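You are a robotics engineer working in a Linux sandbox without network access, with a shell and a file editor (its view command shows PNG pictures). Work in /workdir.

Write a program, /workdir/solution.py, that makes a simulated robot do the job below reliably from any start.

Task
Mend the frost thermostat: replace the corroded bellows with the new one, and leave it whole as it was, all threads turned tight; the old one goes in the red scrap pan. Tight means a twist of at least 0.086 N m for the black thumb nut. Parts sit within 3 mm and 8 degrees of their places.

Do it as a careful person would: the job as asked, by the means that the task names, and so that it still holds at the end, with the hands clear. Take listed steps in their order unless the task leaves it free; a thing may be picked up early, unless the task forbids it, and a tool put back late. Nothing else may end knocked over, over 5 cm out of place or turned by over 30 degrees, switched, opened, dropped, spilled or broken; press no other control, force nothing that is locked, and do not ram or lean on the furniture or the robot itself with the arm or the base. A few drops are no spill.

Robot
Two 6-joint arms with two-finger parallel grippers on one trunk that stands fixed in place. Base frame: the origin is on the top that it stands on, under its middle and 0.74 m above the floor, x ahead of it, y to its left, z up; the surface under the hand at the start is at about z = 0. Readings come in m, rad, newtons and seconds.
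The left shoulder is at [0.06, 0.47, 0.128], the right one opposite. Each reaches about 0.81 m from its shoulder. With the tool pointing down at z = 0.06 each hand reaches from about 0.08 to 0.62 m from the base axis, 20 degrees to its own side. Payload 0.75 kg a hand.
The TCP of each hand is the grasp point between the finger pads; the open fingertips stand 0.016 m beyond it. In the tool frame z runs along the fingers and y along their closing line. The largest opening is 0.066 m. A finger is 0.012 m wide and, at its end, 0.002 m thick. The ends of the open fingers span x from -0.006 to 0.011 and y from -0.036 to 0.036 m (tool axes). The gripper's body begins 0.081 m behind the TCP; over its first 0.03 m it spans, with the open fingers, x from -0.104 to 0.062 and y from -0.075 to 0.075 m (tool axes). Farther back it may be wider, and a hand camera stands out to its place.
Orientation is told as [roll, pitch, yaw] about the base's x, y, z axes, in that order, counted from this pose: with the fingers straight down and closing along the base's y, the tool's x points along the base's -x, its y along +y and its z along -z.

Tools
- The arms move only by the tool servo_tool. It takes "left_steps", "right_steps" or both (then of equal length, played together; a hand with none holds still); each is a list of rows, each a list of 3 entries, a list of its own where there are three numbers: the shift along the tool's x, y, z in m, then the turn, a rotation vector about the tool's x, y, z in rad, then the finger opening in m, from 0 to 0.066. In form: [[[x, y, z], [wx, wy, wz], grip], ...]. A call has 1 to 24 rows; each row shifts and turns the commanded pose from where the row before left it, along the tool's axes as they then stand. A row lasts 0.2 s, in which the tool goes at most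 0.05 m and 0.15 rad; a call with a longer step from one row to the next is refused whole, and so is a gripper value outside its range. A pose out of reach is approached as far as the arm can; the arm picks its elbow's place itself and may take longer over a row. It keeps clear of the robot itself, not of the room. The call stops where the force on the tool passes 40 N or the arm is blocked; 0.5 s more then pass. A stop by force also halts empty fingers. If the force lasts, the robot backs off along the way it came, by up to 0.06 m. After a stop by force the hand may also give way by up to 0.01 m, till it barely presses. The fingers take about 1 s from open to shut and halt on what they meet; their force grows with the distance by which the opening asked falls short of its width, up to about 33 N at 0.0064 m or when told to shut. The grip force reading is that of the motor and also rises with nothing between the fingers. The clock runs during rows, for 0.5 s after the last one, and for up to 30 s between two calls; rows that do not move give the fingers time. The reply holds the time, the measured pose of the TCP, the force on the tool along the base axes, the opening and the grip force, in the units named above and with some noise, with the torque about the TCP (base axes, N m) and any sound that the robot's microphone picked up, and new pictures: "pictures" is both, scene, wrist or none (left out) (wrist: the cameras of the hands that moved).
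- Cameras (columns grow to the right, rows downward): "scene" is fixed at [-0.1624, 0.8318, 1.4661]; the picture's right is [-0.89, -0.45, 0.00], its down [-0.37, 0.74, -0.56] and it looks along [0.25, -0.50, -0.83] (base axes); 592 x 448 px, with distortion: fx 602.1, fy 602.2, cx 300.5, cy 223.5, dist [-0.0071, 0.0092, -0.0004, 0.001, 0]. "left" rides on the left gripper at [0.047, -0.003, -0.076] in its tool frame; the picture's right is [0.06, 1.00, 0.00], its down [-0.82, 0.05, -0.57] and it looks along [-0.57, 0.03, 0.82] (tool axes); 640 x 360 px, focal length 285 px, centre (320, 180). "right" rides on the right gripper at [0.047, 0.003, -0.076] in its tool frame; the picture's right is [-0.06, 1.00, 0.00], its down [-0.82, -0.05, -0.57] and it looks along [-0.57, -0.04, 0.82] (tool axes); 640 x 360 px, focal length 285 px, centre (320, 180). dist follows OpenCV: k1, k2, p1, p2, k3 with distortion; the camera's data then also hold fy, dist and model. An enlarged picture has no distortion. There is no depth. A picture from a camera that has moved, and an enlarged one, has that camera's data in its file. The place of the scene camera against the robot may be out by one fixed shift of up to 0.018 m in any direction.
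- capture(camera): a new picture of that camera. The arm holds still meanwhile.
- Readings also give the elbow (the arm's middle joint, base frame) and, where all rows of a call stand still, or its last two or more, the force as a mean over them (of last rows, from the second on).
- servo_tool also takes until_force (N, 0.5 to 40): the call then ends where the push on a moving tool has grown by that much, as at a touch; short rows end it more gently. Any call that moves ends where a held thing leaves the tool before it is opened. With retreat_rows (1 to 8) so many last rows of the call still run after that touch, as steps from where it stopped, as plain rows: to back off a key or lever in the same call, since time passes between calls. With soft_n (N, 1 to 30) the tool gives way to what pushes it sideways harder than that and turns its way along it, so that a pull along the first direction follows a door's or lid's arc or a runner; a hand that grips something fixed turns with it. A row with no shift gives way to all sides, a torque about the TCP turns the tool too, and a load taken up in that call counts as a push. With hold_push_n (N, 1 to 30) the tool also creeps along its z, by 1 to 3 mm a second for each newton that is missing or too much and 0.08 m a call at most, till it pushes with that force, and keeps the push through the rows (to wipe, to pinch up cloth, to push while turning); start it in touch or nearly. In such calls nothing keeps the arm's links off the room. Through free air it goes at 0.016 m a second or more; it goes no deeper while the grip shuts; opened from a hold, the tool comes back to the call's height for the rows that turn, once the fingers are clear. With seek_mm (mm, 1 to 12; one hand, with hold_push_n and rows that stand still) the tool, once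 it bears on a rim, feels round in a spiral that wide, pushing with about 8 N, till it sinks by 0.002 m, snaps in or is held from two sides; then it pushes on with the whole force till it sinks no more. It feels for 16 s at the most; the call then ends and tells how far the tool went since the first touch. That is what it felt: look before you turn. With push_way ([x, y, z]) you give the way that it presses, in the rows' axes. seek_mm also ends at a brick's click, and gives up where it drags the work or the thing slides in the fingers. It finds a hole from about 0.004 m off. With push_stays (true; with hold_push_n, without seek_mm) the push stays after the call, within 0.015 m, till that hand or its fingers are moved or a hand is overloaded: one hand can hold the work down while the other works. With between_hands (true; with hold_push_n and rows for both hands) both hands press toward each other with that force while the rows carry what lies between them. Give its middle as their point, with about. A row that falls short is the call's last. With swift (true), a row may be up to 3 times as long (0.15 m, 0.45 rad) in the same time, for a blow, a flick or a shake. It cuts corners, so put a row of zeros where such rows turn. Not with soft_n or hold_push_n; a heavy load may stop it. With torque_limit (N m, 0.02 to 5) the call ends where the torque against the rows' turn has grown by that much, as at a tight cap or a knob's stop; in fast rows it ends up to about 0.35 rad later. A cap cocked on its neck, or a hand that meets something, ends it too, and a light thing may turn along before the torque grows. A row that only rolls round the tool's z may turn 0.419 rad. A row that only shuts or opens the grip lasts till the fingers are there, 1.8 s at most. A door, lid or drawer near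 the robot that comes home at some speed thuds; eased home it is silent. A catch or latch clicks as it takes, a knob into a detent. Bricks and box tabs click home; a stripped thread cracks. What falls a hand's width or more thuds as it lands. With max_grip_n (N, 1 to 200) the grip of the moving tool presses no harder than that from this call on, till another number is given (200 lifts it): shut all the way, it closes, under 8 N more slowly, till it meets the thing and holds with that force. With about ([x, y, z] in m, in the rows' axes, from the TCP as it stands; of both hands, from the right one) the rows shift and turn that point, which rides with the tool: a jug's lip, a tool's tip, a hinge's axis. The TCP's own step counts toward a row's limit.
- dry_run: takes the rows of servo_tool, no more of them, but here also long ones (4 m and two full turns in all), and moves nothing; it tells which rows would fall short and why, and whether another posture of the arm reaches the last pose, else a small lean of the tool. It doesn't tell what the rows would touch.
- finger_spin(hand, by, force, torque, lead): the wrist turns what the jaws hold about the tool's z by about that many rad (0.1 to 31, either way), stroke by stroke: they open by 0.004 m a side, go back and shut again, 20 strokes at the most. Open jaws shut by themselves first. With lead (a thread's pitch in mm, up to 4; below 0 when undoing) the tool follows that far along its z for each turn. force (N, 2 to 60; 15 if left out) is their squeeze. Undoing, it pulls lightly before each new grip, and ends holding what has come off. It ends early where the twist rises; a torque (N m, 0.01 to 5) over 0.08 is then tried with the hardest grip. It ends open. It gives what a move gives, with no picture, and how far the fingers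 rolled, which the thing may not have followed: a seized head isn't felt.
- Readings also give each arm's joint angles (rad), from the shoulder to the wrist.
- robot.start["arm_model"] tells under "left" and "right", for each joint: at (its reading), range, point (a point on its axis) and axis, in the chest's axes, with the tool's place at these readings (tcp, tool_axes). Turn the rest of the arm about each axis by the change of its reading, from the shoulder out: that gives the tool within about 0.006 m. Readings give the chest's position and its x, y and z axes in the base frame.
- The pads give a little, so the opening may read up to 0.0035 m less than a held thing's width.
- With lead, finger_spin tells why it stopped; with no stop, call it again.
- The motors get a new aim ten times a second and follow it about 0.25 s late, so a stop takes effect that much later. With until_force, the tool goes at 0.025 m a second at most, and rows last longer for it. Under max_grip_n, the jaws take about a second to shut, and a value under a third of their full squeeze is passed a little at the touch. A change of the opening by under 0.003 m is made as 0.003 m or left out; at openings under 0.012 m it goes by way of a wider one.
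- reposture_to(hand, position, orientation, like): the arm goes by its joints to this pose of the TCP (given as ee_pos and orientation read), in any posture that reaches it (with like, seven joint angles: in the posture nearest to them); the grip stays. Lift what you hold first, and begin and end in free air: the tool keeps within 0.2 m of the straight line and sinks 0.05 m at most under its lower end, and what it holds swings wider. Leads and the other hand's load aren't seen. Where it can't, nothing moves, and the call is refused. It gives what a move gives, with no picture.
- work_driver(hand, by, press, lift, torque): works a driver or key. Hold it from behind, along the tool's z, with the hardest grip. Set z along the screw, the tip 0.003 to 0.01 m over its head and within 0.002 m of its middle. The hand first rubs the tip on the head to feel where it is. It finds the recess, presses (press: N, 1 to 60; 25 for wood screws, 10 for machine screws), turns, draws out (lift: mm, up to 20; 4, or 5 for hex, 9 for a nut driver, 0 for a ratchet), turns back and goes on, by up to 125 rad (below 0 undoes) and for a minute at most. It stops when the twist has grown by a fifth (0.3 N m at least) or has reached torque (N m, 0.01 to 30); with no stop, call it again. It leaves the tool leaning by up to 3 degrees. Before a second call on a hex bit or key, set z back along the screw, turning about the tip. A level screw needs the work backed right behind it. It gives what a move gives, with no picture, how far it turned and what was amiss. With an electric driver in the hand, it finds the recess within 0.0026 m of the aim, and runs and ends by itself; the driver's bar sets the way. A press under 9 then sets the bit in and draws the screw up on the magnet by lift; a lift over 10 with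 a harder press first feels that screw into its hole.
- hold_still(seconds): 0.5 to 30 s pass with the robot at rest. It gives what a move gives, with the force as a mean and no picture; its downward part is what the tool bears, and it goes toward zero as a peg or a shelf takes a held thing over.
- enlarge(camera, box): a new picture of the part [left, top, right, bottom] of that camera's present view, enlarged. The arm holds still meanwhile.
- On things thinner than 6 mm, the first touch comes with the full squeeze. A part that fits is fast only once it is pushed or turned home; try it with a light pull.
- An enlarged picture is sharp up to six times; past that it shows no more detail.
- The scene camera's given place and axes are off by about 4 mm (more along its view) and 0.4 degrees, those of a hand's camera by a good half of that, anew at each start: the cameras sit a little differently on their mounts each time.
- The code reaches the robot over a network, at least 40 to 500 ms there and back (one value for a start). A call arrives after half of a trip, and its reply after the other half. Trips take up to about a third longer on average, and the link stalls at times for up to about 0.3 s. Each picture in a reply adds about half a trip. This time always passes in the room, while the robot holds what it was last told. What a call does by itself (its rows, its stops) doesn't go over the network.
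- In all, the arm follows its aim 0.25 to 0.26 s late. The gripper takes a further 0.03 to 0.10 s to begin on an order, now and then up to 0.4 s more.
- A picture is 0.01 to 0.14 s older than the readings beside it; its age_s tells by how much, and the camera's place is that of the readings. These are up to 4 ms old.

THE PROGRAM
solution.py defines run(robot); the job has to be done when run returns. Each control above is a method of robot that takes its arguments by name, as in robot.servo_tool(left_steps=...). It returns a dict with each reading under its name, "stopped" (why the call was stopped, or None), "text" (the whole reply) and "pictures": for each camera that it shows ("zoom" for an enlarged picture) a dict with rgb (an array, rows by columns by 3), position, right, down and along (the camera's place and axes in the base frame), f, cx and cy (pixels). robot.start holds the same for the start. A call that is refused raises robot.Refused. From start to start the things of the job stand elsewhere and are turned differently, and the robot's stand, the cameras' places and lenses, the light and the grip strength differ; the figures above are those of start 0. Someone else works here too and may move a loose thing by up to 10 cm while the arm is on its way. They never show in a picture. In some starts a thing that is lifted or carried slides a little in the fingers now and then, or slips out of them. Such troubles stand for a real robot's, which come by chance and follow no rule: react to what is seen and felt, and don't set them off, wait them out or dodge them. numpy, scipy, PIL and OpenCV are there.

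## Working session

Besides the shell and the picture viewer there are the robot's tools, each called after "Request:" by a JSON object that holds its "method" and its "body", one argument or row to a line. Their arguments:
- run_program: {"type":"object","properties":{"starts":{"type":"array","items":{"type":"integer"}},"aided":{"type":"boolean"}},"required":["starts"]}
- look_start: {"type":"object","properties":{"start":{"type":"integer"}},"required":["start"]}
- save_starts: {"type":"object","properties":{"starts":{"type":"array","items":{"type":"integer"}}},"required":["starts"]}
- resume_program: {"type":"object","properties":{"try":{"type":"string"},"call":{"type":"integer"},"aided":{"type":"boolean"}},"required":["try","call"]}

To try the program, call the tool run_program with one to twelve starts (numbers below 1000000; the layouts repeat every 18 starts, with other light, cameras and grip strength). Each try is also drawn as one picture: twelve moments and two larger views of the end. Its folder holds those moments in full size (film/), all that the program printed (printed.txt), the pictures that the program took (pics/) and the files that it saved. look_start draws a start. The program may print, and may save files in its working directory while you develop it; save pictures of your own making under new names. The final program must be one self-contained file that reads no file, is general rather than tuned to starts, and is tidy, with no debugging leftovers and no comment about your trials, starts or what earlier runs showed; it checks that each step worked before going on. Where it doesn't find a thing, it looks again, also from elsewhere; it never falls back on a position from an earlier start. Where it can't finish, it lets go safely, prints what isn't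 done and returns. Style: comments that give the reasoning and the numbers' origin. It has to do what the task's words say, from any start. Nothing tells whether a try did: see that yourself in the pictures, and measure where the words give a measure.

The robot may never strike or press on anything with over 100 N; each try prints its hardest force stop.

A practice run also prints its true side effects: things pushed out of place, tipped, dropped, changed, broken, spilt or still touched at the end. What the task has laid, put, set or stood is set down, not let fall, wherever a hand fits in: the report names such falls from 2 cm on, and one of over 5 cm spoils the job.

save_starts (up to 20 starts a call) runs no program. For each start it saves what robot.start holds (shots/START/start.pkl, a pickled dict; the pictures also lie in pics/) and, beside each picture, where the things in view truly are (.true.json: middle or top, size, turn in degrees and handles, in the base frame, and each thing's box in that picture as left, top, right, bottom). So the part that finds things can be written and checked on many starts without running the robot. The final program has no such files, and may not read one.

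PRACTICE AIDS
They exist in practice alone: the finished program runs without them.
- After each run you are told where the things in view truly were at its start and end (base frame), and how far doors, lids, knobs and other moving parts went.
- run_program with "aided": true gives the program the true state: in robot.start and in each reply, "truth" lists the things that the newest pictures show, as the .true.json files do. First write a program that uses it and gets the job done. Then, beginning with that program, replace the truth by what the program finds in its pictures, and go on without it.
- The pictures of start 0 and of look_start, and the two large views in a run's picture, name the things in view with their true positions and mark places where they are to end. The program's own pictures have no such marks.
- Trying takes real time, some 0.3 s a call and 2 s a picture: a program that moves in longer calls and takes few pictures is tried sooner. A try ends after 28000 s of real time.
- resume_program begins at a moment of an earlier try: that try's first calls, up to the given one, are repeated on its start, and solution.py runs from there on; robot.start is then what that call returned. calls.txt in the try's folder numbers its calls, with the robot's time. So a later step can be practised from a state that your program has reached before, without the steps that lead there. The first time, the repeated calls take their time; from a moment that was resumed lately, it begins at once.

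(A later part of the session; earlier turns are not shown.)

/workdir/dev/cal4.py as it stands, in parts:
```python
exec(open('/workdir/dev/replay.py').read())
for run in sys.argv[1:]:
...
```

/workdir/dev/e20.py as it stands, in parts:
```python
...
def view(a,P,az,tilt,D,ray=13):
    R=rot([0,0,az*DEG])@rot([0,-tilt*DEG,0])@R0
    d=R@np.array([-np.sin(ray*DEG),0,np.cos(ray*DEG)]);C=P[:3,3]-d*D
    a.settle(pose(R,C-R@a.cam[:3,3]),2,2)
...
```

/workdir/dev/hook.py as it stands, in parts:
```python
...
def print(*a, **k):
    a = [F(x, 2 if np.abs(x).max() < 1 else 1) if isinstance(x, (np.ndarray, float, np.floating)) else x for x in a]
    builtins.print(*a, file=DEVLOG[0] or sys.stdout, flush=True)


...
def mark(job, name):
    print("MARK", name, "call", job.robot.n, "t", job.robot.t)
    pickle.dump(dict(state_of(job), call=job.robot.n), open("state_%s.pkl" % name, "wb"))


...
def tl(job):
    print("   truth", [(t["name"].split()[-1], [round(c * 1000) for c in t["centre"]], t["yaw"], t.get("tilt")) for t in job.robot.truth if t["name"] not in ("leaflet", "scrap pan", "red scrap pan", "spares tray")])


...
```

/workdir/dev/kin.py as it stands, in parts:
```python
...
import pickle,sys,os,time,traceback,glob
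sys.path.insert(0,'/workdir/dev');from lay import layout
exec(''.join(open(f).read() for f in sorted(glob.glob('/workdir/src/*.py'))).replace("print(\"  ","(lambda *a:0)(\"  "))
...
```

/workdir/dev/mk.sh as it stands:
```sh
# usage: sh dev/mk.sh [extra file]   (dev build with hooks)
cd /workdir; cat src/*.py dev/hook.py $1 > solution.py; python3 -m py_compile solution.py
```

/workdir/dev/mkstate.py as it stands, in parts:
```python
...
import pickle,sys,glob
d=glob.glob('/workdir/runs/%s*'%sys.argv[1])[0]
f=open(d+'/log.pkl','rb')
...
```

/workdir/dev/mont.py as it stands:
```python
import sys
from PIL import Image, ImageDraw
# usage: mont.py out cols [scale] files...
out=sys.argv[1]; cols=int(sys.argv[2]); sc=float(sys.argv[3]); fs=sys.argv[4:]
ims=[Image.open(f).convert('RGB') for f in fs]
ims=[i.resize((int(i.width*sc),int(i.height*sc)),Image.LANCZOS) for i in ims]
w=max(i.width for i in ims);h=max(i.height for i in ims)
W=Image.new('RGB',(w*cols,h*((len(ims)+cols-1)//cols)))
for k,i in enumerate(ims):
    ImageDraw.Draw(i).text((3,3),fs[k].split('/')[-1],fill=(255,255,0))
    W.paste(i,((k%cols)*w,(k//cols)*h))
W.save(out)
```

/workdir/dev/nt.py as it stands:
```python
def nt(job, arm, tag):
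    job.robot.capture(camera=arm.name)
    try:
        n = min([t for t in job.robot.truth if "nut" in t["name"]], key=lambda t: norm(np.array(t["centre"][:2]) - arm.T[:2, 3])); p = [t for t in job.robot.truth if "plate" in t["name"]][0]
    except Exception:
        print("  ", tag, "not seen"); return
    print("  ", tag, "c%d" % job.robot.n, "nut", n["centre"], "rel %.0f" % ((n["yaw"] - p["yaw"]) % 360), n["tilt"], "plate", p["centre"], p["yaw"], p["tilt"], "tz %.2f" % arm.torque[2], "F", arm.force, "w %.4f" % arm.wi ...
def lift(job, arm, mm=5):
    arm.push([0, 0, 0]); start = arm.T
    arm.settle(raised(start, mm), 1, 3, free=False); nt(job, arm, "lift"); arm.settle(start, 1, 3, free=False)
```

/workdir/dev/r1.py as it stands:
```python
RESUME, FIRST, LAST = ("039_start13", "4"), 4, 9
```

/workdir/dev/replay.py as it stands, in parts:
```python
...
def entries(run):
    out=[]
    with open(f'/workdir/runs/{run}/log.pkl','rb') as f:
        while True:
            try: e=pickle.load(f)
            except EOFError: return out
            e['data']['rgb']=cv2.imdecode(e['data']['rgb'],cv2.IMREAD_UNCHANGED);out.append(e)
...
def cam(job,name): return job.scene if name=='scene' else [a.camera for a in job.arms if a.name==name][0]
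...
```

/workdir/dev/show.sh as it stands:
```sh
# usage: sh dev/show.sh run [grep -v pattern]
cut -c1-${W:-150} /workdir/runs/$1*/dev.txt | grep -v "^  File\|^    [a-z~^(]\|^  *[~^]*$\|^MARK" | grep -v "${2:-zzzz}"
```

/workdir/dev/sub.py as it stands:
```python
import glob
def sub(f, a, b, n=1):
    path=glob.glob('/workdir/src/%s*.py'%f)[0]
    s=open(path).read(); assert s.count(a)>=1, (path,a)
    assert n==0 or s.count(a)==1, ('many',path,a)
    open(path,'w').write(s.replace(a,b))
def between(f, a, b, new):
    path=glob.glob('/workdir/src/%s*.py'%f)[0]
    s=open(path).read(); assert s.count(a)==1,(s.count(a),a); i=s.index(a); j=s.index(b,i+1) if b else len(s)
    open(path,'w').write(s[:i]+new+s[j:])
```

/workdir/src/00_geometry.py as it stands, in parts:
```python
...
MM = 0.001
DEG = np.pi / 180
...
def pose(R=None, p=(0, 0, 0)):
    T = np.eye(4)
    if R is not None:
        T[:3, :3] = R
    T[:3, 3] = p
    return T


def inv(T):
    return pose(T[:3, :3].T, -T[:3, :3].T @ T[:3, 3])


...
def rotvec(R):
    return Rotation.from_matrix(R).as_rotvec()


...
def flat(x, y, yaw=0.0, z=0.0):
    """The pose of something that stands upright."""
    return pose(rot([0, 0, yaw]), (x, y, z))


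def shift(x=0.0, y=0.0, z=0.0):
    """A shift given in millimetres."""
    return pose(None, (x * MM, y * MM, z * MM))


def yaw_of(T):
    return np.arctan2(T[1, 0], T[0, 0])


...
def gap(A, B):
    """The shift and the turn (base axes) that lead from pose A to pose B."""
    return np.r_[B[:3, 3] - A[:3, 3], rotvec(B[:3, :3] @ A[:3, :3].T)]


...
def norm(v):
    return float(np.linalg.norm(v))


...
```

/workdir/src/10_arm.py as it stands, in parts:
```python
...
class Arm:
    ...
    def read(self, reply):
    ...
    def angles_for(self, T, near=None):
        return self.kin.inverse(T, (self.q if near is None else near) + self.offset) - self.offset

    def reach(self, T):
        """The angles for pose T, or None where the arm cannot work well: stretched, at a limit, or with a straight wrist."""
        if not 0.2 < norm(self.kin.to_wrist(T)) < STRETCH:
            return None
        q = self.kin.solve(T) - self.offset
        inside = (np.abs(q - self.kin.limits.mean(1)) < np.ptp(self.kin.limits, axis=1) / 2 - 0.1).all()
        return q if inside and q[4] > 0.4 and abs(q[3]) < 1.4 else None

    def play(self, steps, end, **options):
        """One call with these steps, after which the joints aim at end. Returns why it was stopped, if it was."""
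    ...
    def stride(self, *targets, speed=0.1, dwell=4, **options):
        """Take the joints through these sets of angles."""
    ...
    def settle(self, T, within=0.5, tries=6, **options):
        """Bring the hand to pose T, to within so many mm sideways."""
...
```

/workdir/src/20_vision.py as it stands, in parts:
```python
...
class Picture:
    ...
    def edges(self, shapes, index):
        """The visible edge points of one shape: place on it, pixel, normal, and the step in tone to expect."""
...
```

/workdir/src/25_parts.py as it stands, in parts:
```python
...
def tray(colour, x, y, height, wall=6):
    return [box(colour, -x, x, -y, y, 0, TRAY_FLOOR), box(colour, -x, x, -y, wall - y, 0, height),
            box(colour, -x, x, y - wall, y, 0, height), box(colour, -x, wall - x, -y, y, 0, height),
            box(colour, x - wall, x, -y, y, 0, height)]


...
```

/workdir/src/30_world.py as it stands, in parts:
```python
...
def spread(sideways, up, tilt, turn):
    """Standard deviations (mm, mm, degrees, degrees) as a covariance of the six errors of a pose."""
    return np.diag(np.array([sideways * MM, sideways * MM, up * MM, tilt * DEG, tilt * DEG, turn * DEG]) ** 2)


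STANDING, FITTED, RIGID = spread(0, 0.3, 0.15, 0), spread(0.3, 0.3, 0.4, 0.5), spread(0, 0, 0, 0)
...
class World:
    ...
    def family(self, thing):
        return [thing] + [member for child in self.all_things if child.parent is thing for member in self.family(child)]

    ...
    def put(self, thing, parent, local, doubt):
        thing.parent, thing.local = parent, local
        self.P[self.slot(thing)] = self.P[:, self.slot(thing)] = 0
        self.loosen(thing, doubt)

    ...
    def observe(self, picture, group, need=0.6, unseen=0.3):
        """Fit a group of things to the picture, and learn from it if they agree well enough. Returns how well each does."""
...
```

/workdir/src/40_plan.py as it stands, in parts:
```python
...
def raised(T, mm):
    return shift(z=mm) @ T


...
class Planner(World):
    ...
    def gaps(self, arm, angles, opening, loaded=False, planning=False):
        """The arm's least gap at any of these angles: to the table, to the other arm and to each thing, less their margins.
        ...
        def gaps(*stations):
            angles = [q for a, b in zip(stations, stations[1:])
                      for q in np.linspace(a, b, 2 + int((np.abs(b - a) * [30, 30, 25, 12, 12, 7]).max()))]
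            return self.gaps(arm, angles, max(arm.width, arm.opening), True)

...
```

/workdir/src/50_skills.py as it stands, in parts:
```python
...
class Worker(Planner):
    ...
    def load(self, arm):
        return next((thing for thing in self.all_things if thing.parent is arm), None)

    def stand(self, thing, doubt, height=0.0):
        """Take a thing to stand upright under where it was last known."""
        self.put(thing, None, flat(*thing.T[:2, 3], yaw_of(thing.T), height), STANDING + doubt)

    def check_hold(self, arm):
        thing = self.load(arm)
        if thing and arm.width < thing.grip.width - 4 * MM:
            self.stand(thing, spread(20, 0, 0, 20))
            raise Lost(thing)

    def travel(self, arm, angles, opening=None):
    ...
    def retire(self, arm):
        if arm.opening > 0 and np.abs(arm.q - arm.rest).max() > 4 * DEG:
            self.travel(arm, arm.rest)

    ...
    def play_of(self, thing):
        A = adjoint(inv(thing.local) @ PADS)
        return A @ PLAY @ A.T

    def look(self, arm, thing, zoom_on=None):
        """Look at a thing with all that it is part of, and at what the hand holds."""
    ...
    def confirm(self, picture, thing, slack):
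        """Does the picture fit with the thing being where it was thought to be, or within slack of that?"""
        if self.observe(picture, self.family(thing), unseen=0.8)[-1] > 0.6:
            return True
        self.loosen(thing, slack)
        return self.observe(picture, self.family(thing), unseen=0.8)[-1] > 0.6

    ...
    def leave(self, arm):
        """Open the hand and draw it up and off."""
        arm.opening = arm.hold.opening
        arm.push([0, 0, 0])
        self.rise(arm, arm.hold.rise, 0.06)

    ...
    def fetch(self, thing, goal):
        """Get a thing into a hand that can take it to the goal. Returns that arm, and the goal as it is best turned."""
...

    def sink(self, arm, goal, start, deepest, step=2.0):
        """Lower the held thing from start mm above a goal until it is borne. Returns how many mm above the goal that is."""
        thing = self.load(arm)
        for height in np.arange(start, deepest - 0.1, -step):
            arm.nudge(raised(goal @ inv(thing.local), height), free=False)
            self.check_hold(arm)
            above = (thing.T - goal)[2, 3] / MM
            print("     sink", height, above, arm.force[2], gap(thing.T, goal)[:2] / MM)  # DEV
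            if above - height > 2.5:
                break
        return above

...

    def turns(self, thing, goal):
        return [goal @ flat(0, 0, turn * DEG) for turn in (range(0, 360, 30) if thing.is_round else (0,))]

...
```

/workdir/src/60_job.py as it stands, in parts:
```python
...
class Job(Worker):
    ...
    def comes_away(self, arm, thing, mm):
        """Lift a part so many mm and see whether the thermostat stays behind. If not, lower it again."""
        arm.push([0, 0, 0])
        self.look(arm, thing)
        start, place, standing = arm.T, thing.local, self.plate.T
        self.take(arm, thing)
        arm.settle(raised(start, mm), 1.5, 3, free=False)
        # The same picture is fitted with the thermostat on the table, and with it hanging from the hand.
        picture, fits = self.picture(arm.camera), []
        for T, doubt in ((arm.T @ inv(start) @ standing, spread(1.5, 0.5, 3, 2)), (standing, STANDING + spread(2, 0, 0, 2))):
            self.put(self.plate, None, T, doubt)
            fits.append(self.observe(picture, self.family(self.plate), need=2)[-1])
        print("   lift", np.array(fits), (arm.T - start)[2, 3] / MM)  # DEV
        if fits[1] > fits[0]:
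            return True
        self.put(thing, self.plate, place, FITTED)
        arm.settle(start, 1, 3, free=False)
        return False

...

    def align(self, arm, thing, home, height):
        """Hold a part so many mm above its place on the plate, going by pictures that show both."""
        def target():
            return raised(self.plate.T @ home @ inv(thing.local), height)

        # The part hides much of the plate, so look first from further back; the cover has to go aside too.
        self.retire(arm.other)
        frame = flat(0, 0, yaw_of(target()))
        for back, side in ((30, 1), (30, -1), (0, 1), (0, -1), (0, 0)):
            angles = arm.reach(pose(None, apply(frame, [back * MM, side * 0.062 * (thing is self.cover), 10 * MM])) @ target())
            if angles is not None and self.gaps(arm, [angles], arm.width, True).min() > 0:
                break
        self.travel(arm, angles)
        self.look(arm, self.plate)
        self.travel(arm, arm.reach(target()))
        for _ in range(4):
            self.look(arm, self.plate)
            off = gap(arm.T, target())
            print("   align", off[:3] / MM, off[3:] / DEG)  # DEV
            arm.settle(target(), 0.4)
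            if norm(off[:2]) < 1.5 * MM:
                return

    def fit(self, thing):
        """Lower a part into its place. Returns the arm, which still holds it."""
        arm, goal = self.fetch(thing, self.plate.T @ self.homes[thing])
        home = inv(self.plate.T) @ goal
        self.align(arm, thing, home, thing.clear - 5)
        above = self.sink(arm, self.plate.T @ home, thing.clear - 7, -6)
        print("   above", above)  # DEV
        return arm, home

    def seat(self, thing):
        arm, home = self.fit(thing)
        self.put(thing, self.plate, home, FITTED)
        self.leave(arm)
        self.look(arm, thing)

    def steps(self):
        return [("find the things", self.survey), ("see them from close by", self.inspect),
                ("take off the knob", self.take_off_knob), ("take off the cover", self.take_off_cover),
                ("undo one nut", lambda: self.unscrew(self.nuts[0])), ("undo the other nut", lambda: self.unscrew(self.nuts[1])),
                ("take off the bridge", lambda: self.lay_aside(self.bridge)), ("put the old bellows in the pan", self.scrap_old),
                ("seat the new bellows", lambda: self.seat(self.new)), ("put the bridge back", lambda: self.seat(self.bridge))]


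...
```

```bash
cd /workdir && W=150 sh dev/show.sh 042; grep MARK runs/042*/dev.txt
```

```text
STEP 4 undo one nut real 0
  p1 c106 r thermo 0.97 n=267 d=-0.7,-0.6,-0.8 0.2 e 3,-0,-0 0
   hover -3.7,3.0,-1.4 -0.20,0.15,0.55 0.5,-1.5,-0.6,0.1,0.1,0.0
  p2 c109 r thermo 0.95 n=428 d=0.2,0.1,0.5 0.3 e 3,-1,-0 -0
   hover 1.0,-2.5,-1.6 0.04,0.09,-0.48 0.1,-1.6,0.2,0.4,-0.5,-0.1
   stroke 0.88 1.6,0.5,19.1 0.04,-0.11,-0.03 -0.2,-0.1,18.5 0.0138
  p3 c119 r thermo 0.93 n=406 d=0.1,-0.2,0.0 0.7 e 3,-1,-0 -0
   stroke 1.75 2.0,2.5,12.4 0.05,-0.06,-0.03 0.6,-0.1,19.3 0.0138
  p4 c128 r thermo 0.90 n=415 d=0.2,-0.2,-0.1 0.1 e 3,-1,-0 -0
   stroke 2.63 0.0,-1.1,10.0 0.08,-0.08,-0.02 -0.6,-0.1,18.6 0.0138
  p5 c135 r thermo 0.91 n=404 d=-0.8,-0.2,-0.0 0.8 e 2,-1,-0 -1
   stroke 3.50 2.1,3.8,13.4 -0.40,0.09,-0.09 0.4,-0.6,18.1 0.0138
  p6 c142 r thermo 0.91 n=400 d=0.2,-0.8,-0.0 0.5 e 3,-1,-0 -0
   stroke 4.38 3.4,7.6,14.9 -0.32,0.12,-0.04 0.4,0.6,17.6 0.0138
  p7 c149 r thermo 0.90 n=404 d=-0.1,0.2,-0.1 0.2 e 3,-1,-0 -0
   stroke 5.25 1.8,5.0,12.2 -0.35,0.15,-0.03 0.6,-0.9,18.9 0.0138
  p8 c158 r thermo 0.92 n=395 d=0.5,-1.2,-0.1 0.5 e 3,-1,-0 0
   stroke 5.63 4.3,8.0,14.1 -0.29,0.18,-0.09 0.1,-0.6,17.8 0.0138
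  p9 c166 r thermo 0.90 n=388 d=-0.5,0.0,-0.1 0.6 e 3,-1,-0 -0
   stroke 6.50 1.4,-0.5,9.7 -0.14,0.07,-0.06 -0.2,-0.5,18.6 0.0138
  p10 c172 r thermo FAIL 0.57 n=243 d=0.0,0.0,0.0 0.0 e 4,-2,-0 -1
  p10 c172 r thermo 0.78 n=236 d=-0.2,-1.3,-0.2 0.3 e 2,-2,-0 -1
   lift 0.69,0.72 12.1
  p12 c177 r nut 0.88 n=26 d=0.1,-0.1,-0.2 0.2 e 3,-2,-0 174
     sink 1.0 2.4 4.7 -1.9,0.4
     sink -1.5 -0.05 9.1 -1.2,0.3
     sink -4.0 -0.04 10.8 -1.2,0.2
  p13 c184 r nut 0.96 n=40 d=0.2,0.4,-0.2 0.0 e 3,-1,-0 174
STEP 5 undo the other nut real 145
  p14 c186 r thermo 0.86 n=256 d=0.3,-0.3,-0.5 1.1 e 2,-1,-0 0
   hover -1.8,0.2,-4.4 -0.8,0.2,1.1 0.3,-1.7,0.1,0.3,0.0,0.3
  p15 c189 r thermo 0.91 n=240 d=0.2,0.2,0.2 0.4 e 2,-1,-0 -0
   hover 2.1,-0.1,-0.3 0.07,0.05,-0.33 -0.1,-1.5,-0.2,0.6,-0.2,-0.3
   stroke 0.87 3.6,4.6,22.7 -0.18,0.25,-0.13 0.3,-0.2,16.8 0.0138
  p16 c199 r thermo 0.89 n=310 d=0.5,-0.7,0.0 0.4 e 3,-1,-0 0
   stroke 1.75 2.5,3.4,16.0 -0.10,0.19,-0.11 1.1,0.6,18.1 0.0138
  p17 c208 r thermo 0.90 n=303 d=1.0,-0.1,-0.0 0.3 e 3,-1,-0 -1
   stroke 2.62 -1.8,-0.2,14.6 0.07,0.03,-0.13 1.1,-2.2,18.6 0.0139
  p18 c217 r thermo 0.88 n=297 d=0.5,-1.1,-0.0 0.1 e 3,-1,-0 -1
   stroke 3.50 1.2,2.3,14.9 0.02,0.02,-0.02 0.3,-0.6,18.6 0.0138
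  p19 c226 r thermo 0.89 n=297 d=0.3,-0.7,0.0 0.4 e 4,-1,-0 -0
   stroke 4.37 -1.3,-0.8,12.8 0.35,-0.23,-0.02 0.4,-0.1,18.4 0.0138
  p20 c234 r thermo 0.88 n=303 d=0.1,-0.3,-0.0 0.2 e 2,-1,-0 0
   stroke 5.25 0.4,2.0,15.1 0.15,-0.16,-0.04 0.3,-0.3,18.5 0.0138
  p21 c242 r thermo 0.85 n=305 d=0.0,-0.3,-0.0 0.4 e 3,-1,-0 -0
   stroke 5.62 0.5,2.3,14.9 0.09,-0.02,-0.08 0.3,-0.8,18.2 0.0138
  p22 c251 r thermo 0.87 n=303 d=-0.2,-0.4,-0.0 0.3 e 3,-1,-0 -1
   stroke 6.49 0.6,1.0,10.5 0.20,0.04,-0.12 0.4,-0.3,18.1 0.0138
  p23 c258 r thermo 0.83 n=390 d=0.1,-0.6,0.1 0.7 e 3,-1,-0 -1
   lift 0.22,0.73 12.2
  p25 c263 r nut 0.88 n=24 d=-0.0,0.0,-0.2 0.2 e 3,-1,0 -178
  p25 c263 r thermo 0.88 n=75 d=0.3,-0.4,0.0 0.1 e 3,0,-0 -0
     sink 1.0 1.9 4.4 0.74,-0.70
     sink -1.5 0.46 7.1 0.25,-0.58
     sink -4.0 0.29 19.3 -0.6,-1.4
  p26 c270 r thermo 0.85 n=98 d=-0.0,-0.1,0.0 0.1 e 3,0,-0 -0
  p26 c270 r nut 0.96 n=38 d=0.2,0.5,0.1 0.0 e 3,-0,0 -178
STEP 6 take off the bridge real 303
  p27 c272 r thermo 0.64 n=466 d=1.2,-0.6,0.3 0.4 e 3,-0,0 0
   hover -1.4,-1.5,-0.1 0.02,0.18,0.12 0.0,-1.8,0.1,0.5,0.1,0.2
  p28 c282 r bridge 0.82 n=193 d=-0.0,0.2,-0.1 0.4 e 4,-1,0 -0
  p28 c282 r thermo 0.71 n=64 d=2.9,0.3,-1.1 0.4 e 4,1,0 0
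     sink 1.0 2.5 5.3 -0.54,-0.70
     sink -1.5 0.81 10.5 -0.38,-0.64
     sink -4.0 0.62 16.8 -0.4,-1.0
  p29 c289 r thermo 0.77 n=66 d=-0.1,-0.1,-0.3 0.1 e 4,1,0 0
  p29 c289 r bridge 0.91 n=227 d=-0.4,0.3,0.7 0.1 e 4,0,0 0
STEP 7 put the old bellows in the pan real 330
  p30 c291 r thermo 0.88 n=223 d=-0.4,-0.3,0.8 0.3 e 4,1,0 1
   hover 0.26,0.51,0.85 0.37,-0.20,0.50 -0.0,-1.8,-0.1,0.7,-0.1,-0.2
  p31 c298 r bellow 0.96 n=80 d=-0.4,0.3,-0.2 0.5 e 4,1,1 0
  p31 c298 r pan 0.92 n=215 d=-1.0,-0.4,0.1 0.7 e 5,2,0 -179
  p32 c300 r bellow 0.96 n=80 d=0.1,-0.0,-0.0 0.1 e 4,1,1 0
     sink 1.0 1.4 5.3 -0.75,-0.26
     sink -1.5 0.75 9.6 -0.50,0.19
     sink -4.0 -0.73 16.7 -1.9,-1.1
  p33 c307 r bellow 0.98 n=77 d=-0.1,0.0,-0.6 0.0 e 4,1,-0 1
STEP 8 seat the new bellows real 356
  p34 c310 l bellow 0.98 n=99 d=-0.1,1.0,-2.5 0.1 e 0,1,1 76
   hover -0.4,3.6,-7.6 1.1,0.5,0.3 0.2,-1.3,-0.3,0.4,0.2,0.1
  p35 c312 l bellow 0.98 n=106 d=-0.0,0.3,-0.4 0.0 e 0,2,1 76
   hover -1.3,0.2,-0.7 0.03,0.18,-0.37 0.3,-1.3,-0.4,0.5,0.3,-0.4
  p36 c319 l bellow 0.89 n=108 d=0.1,-0.1,-1.6 0.3 e 2,2,2 76
  p36 c319 l thermo 0.81 n=167 d=0.7,-1.5,0.2 0.3 e 3,1,-0 1
  p37 c321 l bellow 0.96 n=113 d=-0.1,-0.1,-0.2 0.1 e 3,1,2 76
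  p37 c321 l thermo 0.69 n=51 d=-0.0,-0.0,-0.7 0.2 e 3,1,-0 0
   align -0.6,-0.1,-9.5 0.62,0.11,-0.29
     sink 35.0 37.2 -3.2 0.91,0.72
     sink 33.0 29.4 0.30 0.3,2.2
     sink 31.0 28.1 -4.4 0.95,0.19
     sink 29.0 28.8 0.70 0.7,1.0
     sink 27.0 27.1 -0.70 0.39,-0.15
     sink 25.0 25.9 3.2 -0.5,1.9
     sink 23.0 22.4 0.70 0.17,-0.03
     sink 21.0 18.6 3.9 -0.27,0.77
     sink 19.0 16.2 0.80 -0.38,0.05
     sink 17.0 16.5 -1.8 -0.29,0.07
     sink 15.0 16.3 1.8 -0.06,0.06
     sink 13.0 15.8 1.8 -0.07,0.40
   above 15.8
  p38 c342 l thermo 0.84 n=205 d=0.3,-0.4,0.8 0.3 e 3,1,-0 0
END calls 342 pictures 38 real 405
MARK 4 call 104 t 233.3
MARK 5 call 184 t 400.4
MARK 6 call 270 t 574.9
MARK 7 call 289 t 610.8
MARK 8 call 307 t 645.6
MARK 9 call 342 t 709.6
```

```bash
cd /workdir && python3 - <<'E'
import sys; sys.path.insert(0,'/workdir/dev')
from sub import *
between('60',"        # The same picture is fitted","        self.put(thing, self.plate, place, FITTED)",'''        # The picture is fitted from both guesses: that the thermostat hangs from the hand, and that it stands.
        picture, fits = self.picture(arm.camera), []
        for T in (arm.T @ inv(start) @ standing, standing):
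            self.put(self.plate, None, T, spread(2, 1, 2, 2))
            fits.append((self.observe(picture, self.family(self.plate), need=2)[-1], T))
        self.put(self.plate, None, max(fits, key=lambda fit: fit[0])[1], spread(2, 1, 2, 2))
        self.observe(picture, self.family(self.plate), 0.5)
        parted = (inv(self.plate.T) @ thing.T - place)[2, 3] / MM
        print("   lift %.2f %.2f" % (fits[0][0], fits[1][0]), parted, (arm.T - start)[2, 3] / MM)  # DEV
        self.put(self.plate, None, standing, STANDING + spread(2, 0, 0, 2))
        if parted > mm / 2:
            return True
''')
E
cat dev/nt.py - > dev/r1.py <<'E'
RESUME, FIRST, LAST = ("042_start13", "9"), 0, 0
def rel(job, thing, home, tag):
    D = inv(job.plate.T @ home) @ thing.T
    arm = thing.parent
    print("  ", tag, "c%d" % job.robot.n, D[:3, 3] / MM, rotvec(D[:3, :3]) / DEG, "F", arm.force)
def extra(job):
    thing = job.bridge
    arm, goal = job.fetch(thing, job.plate.T @ job.homes[thing])
    home = inv(job.plate.T) @ goal
    job.align(arm, thing, home, 21)
    job.look(arm, job.plate); rel(job, thing, home, "aligned")
    job.notes["home"] = home; mark(job, "b")
    arm.stride(*[arm.angles_for(raised(job.plate.T @ home @ inv(thing.local), h)) for h in (16, 10)], speed=0.02, free=False)
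    rel(job, thing, home, "down")
    job.look(arm, job.plate); rel(job, thing, home, "seen"); tl(job)
    arm.play([(np.zeros(3), np.zeros(3))] * 2, arm.aim, seek_mm=3, hold_push_n=4)
    rel(job, thing, home, "sought")
    job.look(arm, job.plate); rel(job, thing, home, "seen"); tl(job)
E
sh dev/mk.sh dev/r1.py
```

```text
(no output)
```

Request:
{"method": "resume_program", "body": {
  "try": "042_start13",
  "call": 342,
  "aided": true
}}

```text
start 13: the program ran to its end; ended at 746 s after 22 calls; force stops 0; side effects: fr bridge is still touched; picture: runs/043_start13/film.png
truly, at the start (base frame, m): thermostat wall plate middle [0.26, -0.099, 0.025], turned -76.0 degrees; new bellows middle [0.159, 0.18, 0.015], turned -76.0 degrees; vented cover middle [0.26, -0.099, 0.034], turned -76.0 degrees; temperature knob middle [0.262, -0.107, 0.067], turned -76.0 degrees; red scrap pan top [0.24, -0.32, 0.004], turned -90.0 degrees; scrap pan middle [0.24, -0.32, 0.015], turned -90.0 degrees; leaflet middle [0.477, -0.041, 0.133], turned -85.0 degrees
truly, at the end (base frame, m): thermostat wall plate middle [0.249, -0.105, 0.025], turned -73.0 degrees; new bellows middle [0.158, 0.186, 0.015], turned -62.0 degrees; switch bridge middle [0.222, -0.124, 0.079], turned -73.0 degrees; black thumb nut middle [0.304, -0.04, 0.005], turned -66.0 degrees; black thumb nut middle [0.308, -0.191, 0.005], turned -75.0 degrees; vented cover middle [0.253, 0.038, 0.024], turned -166.0 degrees; temperature knob middle [0.17, -0.107, 0.01], turned -77.0 degrees; corroded bellows middle [0.243, -0.318, 0.015], turned -90.0 degrees; red scrap pan top [0.24, -0.32, 0.004], turned -90.0 degrees; scrap pan middle [0.24, -0.32, 0.015], turned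 -90.0 degrees; leaflet middle [0.477, -0.041, 0.133], turned -85.0 degrees; spares tray middle [0.159, 0.18, 0.012], turned -76.0 degrees
EXC <run_path>.Lost: the thermostat is not where it was
```

```bash
cd /workdir && W=450 sh dev/show.sh 043; grep MARK runs/043*/dev.txt; ls runs/043*/
```

```text
   [346] reposture_to None | 
  p1 c349 r bridge 0.86 n=206 d=0.3,-0.5,-0.1 0.1 e 4,0,0 0
   hover -5.8,3.1,10.4 1.1,-0.6,1.2 -0.48,-0.17,-0.69,0.68,0.59,-0.07
  p2 c351 r bridge 0.88 n=215 d=0.0,0.2,0.1 0.1 e 4,0,0 0
   hover -4.4,2.3,7.8 1.2,-0.9,0.8 -0.48,-0.17,-0.69,0.68,0.59,-0.07
  p3 c353 r bridge 0.88 n=213 d=-0.1,-0.0,-0.0 0.0 e 4,0,0 0
   hover -3.2,2.4,7.9 1.2,-0.8,1.0 0.3,-1.5,-0.6,0.3,0.7,0.0
  p4 c355 r thermo 0.73 n=69 d=-0.4,0.4,-0.2 0.1 e 4,1,-0 0
  p4 c355 r bridge 0.95 n=221 d=-0.1,0.1,0.0 0.0 e 4,0,0 0
   hover -0.1,1.3,1.8 0.58,-0.15,-0.12 0.3,-1.7,-0.6,0.4,0.1,0.1
  p5 c364 r bridge 0.84 n=196 d=0.0,-0.8,-0.2 1.0 e 3,1,1 0
  p5 c364 r thermo FAIL 0.54 n=80 d=0.0,0.0,0.0 0.0 e 4,1,-0 0
  p5 c364 r thermo FAIL 0.15 n=21 d=0.0,0.0,0.0 0.0 e 4,1,-0 0
Traceback (most recent call last):
<run_path>.Lost: the thermostat is not where it was

END calls 364 pictures 5 real 23
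MARK 0 call 343 t 708.7
calls.txt
dev.txt
film
film.png
log.pkl
pics
printed.txt
solution.py
start.pkl
state_0.pkl
v_001_right.jpg
v_002_right.jpg
v_003_right.jpg
v_004_right.jpg
v_005_right.jpg
```

```bash
cd /workdir && paste <(sed -n 305,346p runs/042*/calls.txt | cut -c1-60) <(sed -n 305,346p runs/043*/calls.txt | cut -c1-60) | awk 'NR%3==0'; head -3 runs/043*/calls.txt; cat runs/043*/printed.txt | head; python3 dev/mont.py /tmp/m.png 2 0.7 runs/042*/v_038* runs/043*/v_001* runs/043*/v_004* runs/043*/v_005*
```

```text
307 645.8 s capture	307 645.8 s capture
310 653.4 s capture	310 653.4 s capture
313 656.8 s servo_tool	313 656.8 s servo_tool
316 663.6 s servo_tool	316 663.6 s servo_tool
319 671.1 s capture	319 668.8 s capture
322 676.1 s servo_tool	322 673.8 s servo_tool
325 681.4 s servo_tool	325 679.0 s servo_tool
328 686.4 s servo_tool	328 684.1 s servo_tool
331 691.5 s servo_tool	331 689.1 s servo_tool
334 696.8 s servo_tool	334 694.4 s servo_tool
337 701.8 s servo_tool	337 699.5 s servo_tool
340 707.1 s servo_tool	340 704.7 s servo_tool
	343 708.7 s hold_still
	346 715.7 s reposture_to
1 5.1 s servo_tool
2 10.0 s servo_tool
3 10.2 s capture
EXC <run_path>.Lost: the thermostat is not where it was
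```

View /tmp/m.png

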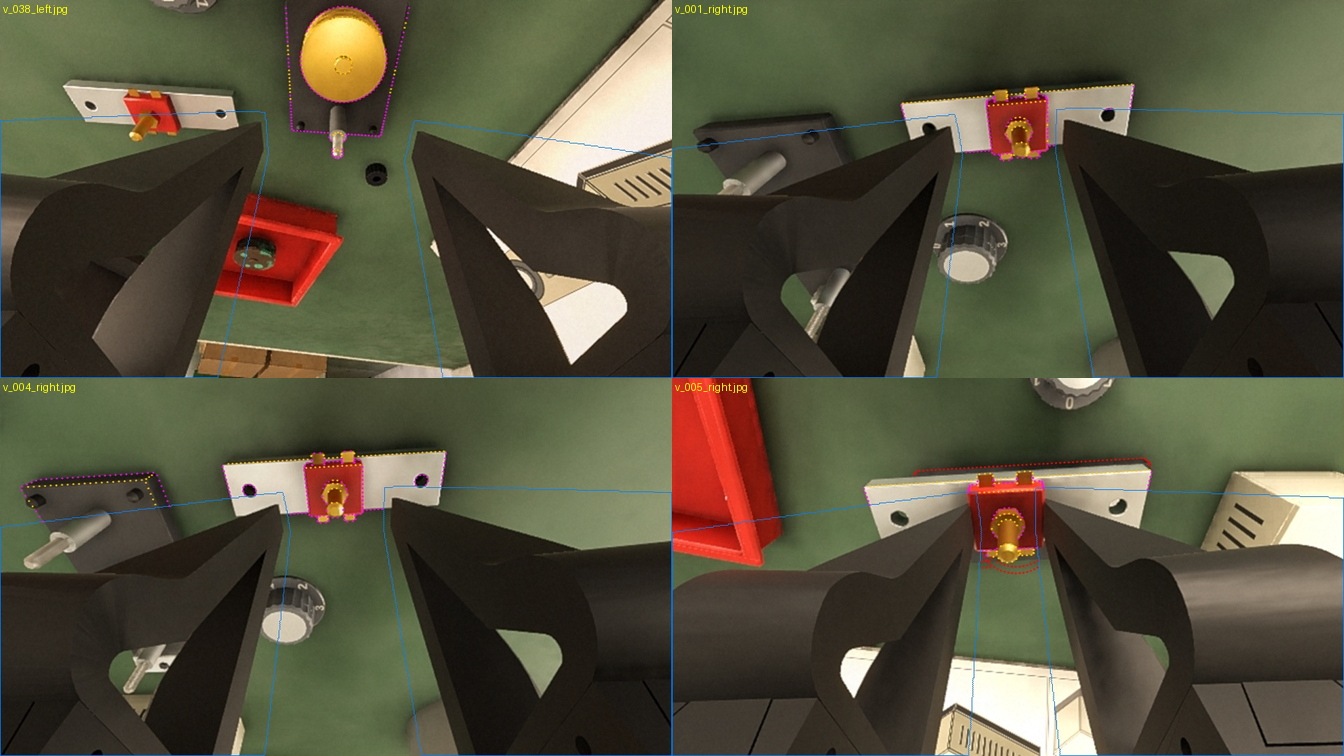

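```bash
cd /workdir
python3 - <<'E'
import sys; sys.path.insert(0,'/workdir/dev')
from sub import *
between('50',"    def sink(self","    def turns(self",'''    def lower(self, arm, goal, depth):
        """Lower the held thing towards so many mm above a goal; the soft joints give where it is borne sooner.

        Returns how many mm above the goal it has got to.
        """
        thing = self.load(arm)
        start = (thing.T - goal)[2, 3] / MM
        heights = np.linspace(start, depth, 2 + int(abs(start - depth) / 20))[1:]
        arm.stride(*[arm.angles_for(raised(goal @ inv(thing.local), mm)) for mm in heights], speed=0.025, free=False)
        self.check_hold(arm)
        print("     lower", start, depth, "->", (inv(goal) @ thing.T)[:3, 3] / MM, rotvec((inv(goal) @ thing.T)[:3, :3]) / DEG, "F", arm.force)  # DEV
        return (thing.T - goal)[2, 3] / MM

    def set_down(self, arm, goal):
        """Stand the held thing on the table or in a tray."""
        thing = self.load(arm)
        self.travel(arm, arm.reach(raised(goal @ inv(thing.local), 18)))
        self.look(arm, thing)
        self.lower(arm, goal, -5)
        self.stand(thing, spread(2, 1, 0, 2), goal[2, 3])
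        self.leave(arm)
        self.look(arm, thing)

''')
between('60',"    def align(self","    def steps(self",'''    def align(self, arm, thing, home, height):
        """Hold a part so many mm above its place on the plate, going by pictures that show both."""
        def target():
            return raised(self.plate.T @ home @ inv(thing.local), height)

        def edges_in_view(T):
            shapes = [(part.solids, inv(T @ arm.camera.local) @ part.T) for part in self.family(self.plate)]
            return sum(len(picture.edges(shapes + [(thing.solids, inv(arm.camera.local) @ thing.local)], i)[0]) for i in range(len(shapes)))

        # The part hides much of the plate, so look first from the side that shows most for the least way.
        self.retire(arm.other)
        picture, frame, views = self.look(arm, thing), flat(0, 0, yaw_of(target())), []
        for aside in [(0, 0), (-15, 0), (-30, 0), (40, 0), (0, 35), (0, -35), (0, 65), (0, -65)]:
            T = pose(None, (frame @ shift(*aside, 6))[:3, 3]) @ target()
            if arm.reach(T) is not None and self.gaps(arm, [arm.reach(T)], arm.width, True).min() > 0:
                views.append((edges_in_view(T) / (1 + norm(aside) / 60), T))
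                print("     view", aside, edges_in_view(T))  # DEV
        self.travel(arm, arm.reach(max(views, key=lambda view: view[0], default=(0, target()))[1]))
        self.look(arm, self.plate)
        self.travel(arm, arm.reach(target()))
        for _ in range(4):
            self.look(arm, self.plate)
            off = gap(arm.T, target())
            print("   align", off[:3] / MM, off[3:] / DEG)  # DEV
            arm.settle(target(), 0.4)
            if norm(off[:2]) < 1.5 * MM:
                return

    def seat(self, thing):
        arm, goal = self.fetch(thing, self.plate.T @ self.homes[thing])
        home = inv(self.plate.T) @ goal
        self.align(arm, thing, home, thing.clear - 5)
        self.lower(arm, self.plate.T @ home, -5)
        self.put(thing, self.plate, home, FITTED)
        self.leave(arm)
        self.look(arm, thing)

''')
E
sed -i 's/RESUME, FIRST, LAST = .*/RESUME, FIRST, LAST = ("042_start13", "8"), 8, 9/' dev/r1.py; sh dev/mk.sh dev/r1.py
```

```text
(no output)
```

Request:
{"method": "resume_program", "body": {
  "try": "042_start13",
  "call": 307,
  "aided": true
}}

```text
start 13: the program ran to its end; ended at 733 s after 46 calls; force stops 0; side effects: fr bridge is still touched; picture: runs/044_start13/film.png
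truly, at the start (base frame, m): thermostat wall plate middle [0.26, -0.099, 0.025], turned -76.0 degrees; new bellows middle [0.159, 0.18, 0.015], turned -76.0 degrees; vented cover middle [0.26, -0.099, 0.034], turned -76.0 degrees; temperature knob middle [0.262, -0.107, 0.067], turned -76.0 degrees; red scrap pan top [0.24, -0.32, 0.004], turned -90.0 degrees; scrap pan middle [0.24, -0.32, 0.015], turned -90.0 degrees; leaflet middle [0.477, -0.041, 0.133], turned -85.0 degrees
truly, at the end (base frame, m): thermostat wall plate middle [0.249, -0.105, 0.025], turned -73.0 degrees; new bellows middle [0.252, -0.112, 0.022], turned 5.0 degrees; switch bridge middle [0.25, -0.112, 0.077], turned -74.0 degrees; black thumb nut middle [0.304, -0.04, 0.005], turned -66.0 degrees; black thumb nut middle [0.308, -0.191, 0.005], turned -75.0 degrees; vented cover middle [0.253, 0.038, 0.024], turned -166.0 degrees; temperature knob middle [0.17, -0.107, 0.01], turned -77.0 degrees; corroded bellows middle [0.243, -0.318, 0.015], turned -90.0 degrees; red scrap pan top [0.24, -0.32, 0.004], turned -90.0 degrees; scrap pan middle [0.24, -0.32, 0.015], turned -90.0 degrees; leaflet middle [0.477, -0.041, 0.133], turned -85.0 degrees; spares tray middle [0.159, 0.18, 0.012], turned -76.0 degrees
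EXC <run_path>.Lost: the thermostat is not where it was
```

```bash
cd /workdir && W=450 sh dev/show.sh 044; grep MARK runs/044*/dev.txt
```

```text
STEP 8 seat the new bellows real 0
  p1 c311 l bellow 0.98 n=101 d=0.1,0.9,-2.5 0.1 e 1,1,1 76
   hover -0.3,3.7,-7.2 1.1,0.6,-0.1 0.1,-1.2,-0.5,0.4,0.4,-0.3
  p2 c313 l bellow 0.98 n=103 d=-0.1,0.1,-0.3 0.0 e 1,1,1 76
   hover -1.3,-0.8,-1.0 0.14,0.00,0.00 0.3,-1.2,-0.6,0.3,0.4,-0.1
  p3 c319 l bellow 0.96 n=114 d=0.1,0.2,-0.9 0.1 e 1,2,-1 75
     view (0, 0) 51
     view (40, 0) 204
     view (0, 35) 56
     view (0, -35) 28
     view (0, 65) 98
     view (0, -65) 79
  p4 c321 l bellow 0.96 n=111 d=-0.1,-0.2,-0.5 0.1 e 2,2,1 75
  p4 c321 l thermo 0.90 n=219 d=0.6,-1.6,-0.4 0.2 e 3,1,-0 1
  p5 c323 l bellow 0.96 n=109 d=-0.0,-0.1,-0.1 0.1 e 3,2,3 76
  p5 c323 l thermo FAIL 0.59 n=52 d=-0.0,0.0,0.0 0.0 e 3,1,-0 1
  p5 c323 l thermo 0.60 n=51 d=-0.1,0.1,-0.3 1.1 e 3,1,-0 -0
   align -2.3,2.1,-14.2 1.2,0.3,-1.3
  p6 c330 l bellow 0.96 n=113 d=-0.0,-0.0,-0.1 0.1 e 2,1,2 75
  p6 c330 l thermo 0.72 n=67 d=0.3,-0.2,-0.3 0.5 e 3,1,-0 0
   align 0.3,-1.2,3.6 -0.70,-0.20,0.60
     lower 33.9 -5 -> -3.5,-3.1,6.6 -0.8,1.3,-0.1 F 5.3,-15.8,15.0
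  p7 c340 l thermo 0.90 n=249 d=0.2,-0.1,0.5 0.2 e 3,1,-0 0
  p8 c343 r thermo 0.70 n=67 d=0.2,0.8,-0.3 0.0 e 4,1,-0 0
  p8 c343 r bridge 0.92 n=224 d=0.2,-0.0,0.3 0.2 e 4,0,0 0
   hover 0.3,1.5,3.3 0.83,-0.51,0.38 -0.28,-0.94,-0.69,0.55,0.30,-0.26
  p9 c351 r bridge 0.81 n=190 d=0.1,-0.2,-0.2 0.6 e 4,1,1 0
     view (0, 0) 253
     view (-15, 0) 229
     view (-30, 0) 240
     view (40, 0) 20
     view (0, 35) 304
     view (0, -35) 255
     view (0, 65) 290
     view (0, -65) 262
  p10 c353 r bridge 0.85 n=192 d=0.0,-0.2,-0.1 0.7 e 3,1,1 1
  p10 c353 r thermo FAIL 0.51 n=245 d=0.0,-0.0,-0.0 0.0 e 4,1,-0 0
  p10 c353 r thermo FAIL 0.51 n=246 d=0.0,-0.0,-0.0 0.0 e 4,1,-0 0
Traceback (most recent call last):
<run_path>.Lost: the thermostat is not where it was

END calls 353 pictures 10 real 76
MARK 8 call 308 t 647.1
MARK 9 call 340 t 705.2
```

```bash
cd /workdir && python3 dev/mont.py /tmp/m.png 2 0.8 runs/044*/v_004* runs/044*/v_006* runs/044*/v_007* runs/044*/v_010*
```

```text
(no output)
```

View /tmp/m.png

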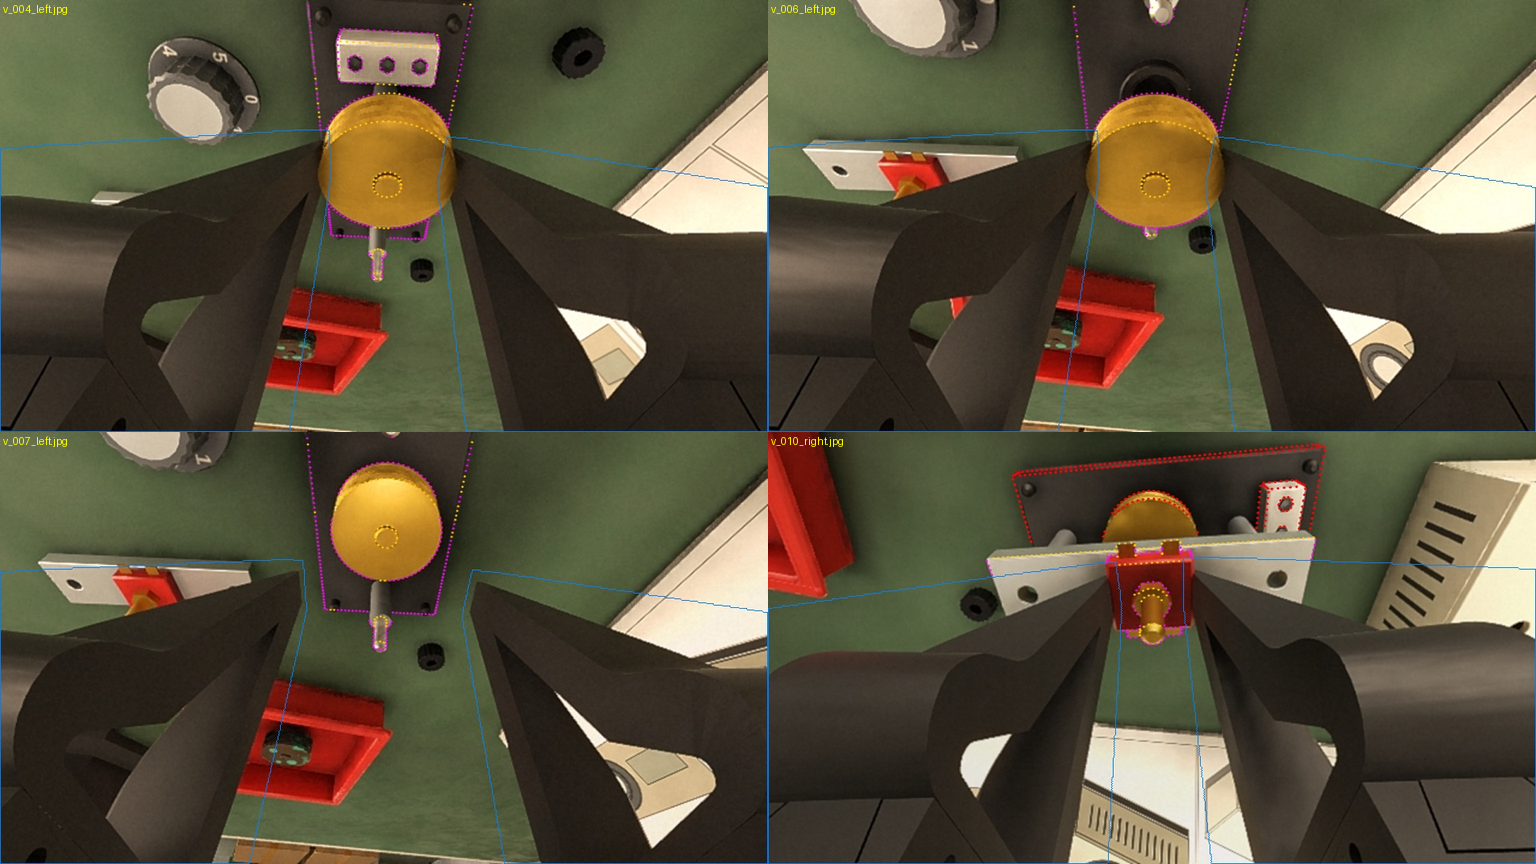

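```bash
cd /workdir && cat dev/replay.py; cat dev/lib.py | head -30
```

```text
import pickle,sys,os,glob
sys.path.insert(0,'/workdir/dev');from lay import layout
exec(open('/workdir/solution.py').read())
def entries(run):
    out=[]
    with open(f'/workdir/runs/{run}/log.pkl','rb') as f:
        while True:
            try: e=pickle.load(f)
            except EOFError: return out
            e['data']['rgb']=cv2.imdecode(e['data']['rgb'],cv2.IMREAD_UNCHANGED);out.append(e)
class Fake:
    Refused=Exception
    def __init__(s,run): s.start=pickle.load(open(f'/workdir/runs/{run}/start.pkl','rb'));s.E=entries(run);s.i=0
    def capture(s,camera,**k):
        e=s.E[s.i];s.i+=1;return dict(pictures={camera:e['data'],'zoom':e['data']},text='',truth=e['truth'])
    enlarge=capture
def load(run,i=0):
    f=Fake(run);job=Job(Spy(f));restore(job,f.E[i]['state']);f.i=i;return job,f
def cam(job,name): return job.scene if name=='scene' else [a.camera for a in job.arms if a.name==name][0]
os.makedirs('/tmp/rp',exist_ok=True);os.chdir('/tmp/rp')
import pickle,sys,os,glob,json,time
for f in ('00_geometry','10_arm','20_vision','25_parts'): exec(open(f'/workdir/src/{f}.py').read())
np.set_printoptions(precision=2,suppress=True,linewidth=200)
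def nominal_cam(name):
    s=1 if name=='left' else -1;a=35*DEG
    return pose(rot([0,0,-s*0.06])@np.c_[[0,1,0],[-np.cos(a),0,-np.sin(a)],[-np.sin(a),0,np.cos(a)]],(0.047,-s*0.003,-0.076))
def hidefingers(p,name,w):
    for sg in (-1,1):
        P=np.array([[x,sg*(w*500+y),z] for x,y,z in [(11,-1,19),(-5,-1,19),(11,4,19),(-5,4,19),(26,-1,-40),(-18,-1,-40),(26,60,-40),(-22,-1,-75),(-22,80,-75)]])*MM
        p.hide(apply(inv(nominal_cam(name)),P))
def overlay(p,shapes,count,sc=2):
    im=cv2.resize(p.rgb,None,fx=sc,fy=sc,interpolation=cv2.INTER_CUBIC)
    for i in range(count):
        P,at,n,c=p.edges(shapes,i)
        for a,cc in zip(at,c): cv2.circle(im,tuple(np.round(((a+.5)*sc-.5)*16).astype(int)),7*sc,(255,0,255) if norm(cc)>.2 else (0,200,255),-1,cv2.LINE_AA,4)
    return im[...,::-1].copy()
def sheet(ims,cols,path='/tmp/m.png',size=None):
    size=size or ims[0].shape[1::-1];ims=[cv2.resize(i,size,interpolation=cv2.INTER_AREA) for i in ims]
    while len(ims)%cols: ims.append(ims[0]*0)
    cv2.imwrite(path,np.vstack([np.hstack(ims[i:i+cols]) for i in range(0,len(ims),cols)]))
```

```bash
cd /workdir && cat > dev/why.py <<'E'
# python3 dev/why.py run picture_number [thing]: fit again and draw the edges with their weights
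import sys;sys.path.insert(0,'/workdir/dev');import glob
exec(open('/workdir/dev/replay.py').read())
run=os.path.basename(glob.glob('/workdir/runs/%s*'%sys.argv[1])[0]);E=entries(run);i=[e['number'] for e in E].index(int(sys.argv[2]))
job,f=load(run,i);c=cam(job,E[i]['camera']);th=eval('job.'+(sys.argv[3] if len(sys.argv)>3 else 'plate'))
p=job.picture(c)
if c.parent and job.load(c.parent) and job.load(c.parent) is not th: l=job.load(c.parent);job.confirm(p,l,40*job.play_of(l))
print(job.observe(p,job.family(th),need=0,unseen=.8))
found,res,w,J=p.last;at=np.vstack([x[1] for x in found]);con=np.vstack([x[3] for x in found])
S=4;im=cv2.resize(np.uint8(255*(p.rgb/255.)**.6),None,fx=S,fy=S,interpolation=cv2.INTER_CUBIC)[...,::-1].copy()
for a,ww,cc in zip(at,w,con):
    sure=norm(cc)>.2
    cv2.circle(im,tuple(int(v) for v in ((a+.5)*S-.5)*16),24,(255,255,0) if not sure else (255,0,255) if ww>.45 else (0,0,255),-1,cv2.LINE_AA,4)
lo=np.maximum((at.min(0)-15)*S,0).astype(int);hi=((at.max(0)+15)*S).astype(int)
cv2.imwrite('/tmp/m.png',im[lo[1]:hi[1],lo[0]:hi[0]])
E
python3 dev/why.py 044 10
```

```text
  p1 c1 r bridge 0.85 n=191 d=0.0,-0.2,-0.1 0.6 e 3,1,1 1
  p1 c1 r thermo 0.51 n=246 d=-0.3,-0.8,0.7 0.6 e 4,1,-0 1
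0.44,0.93,0.51
```

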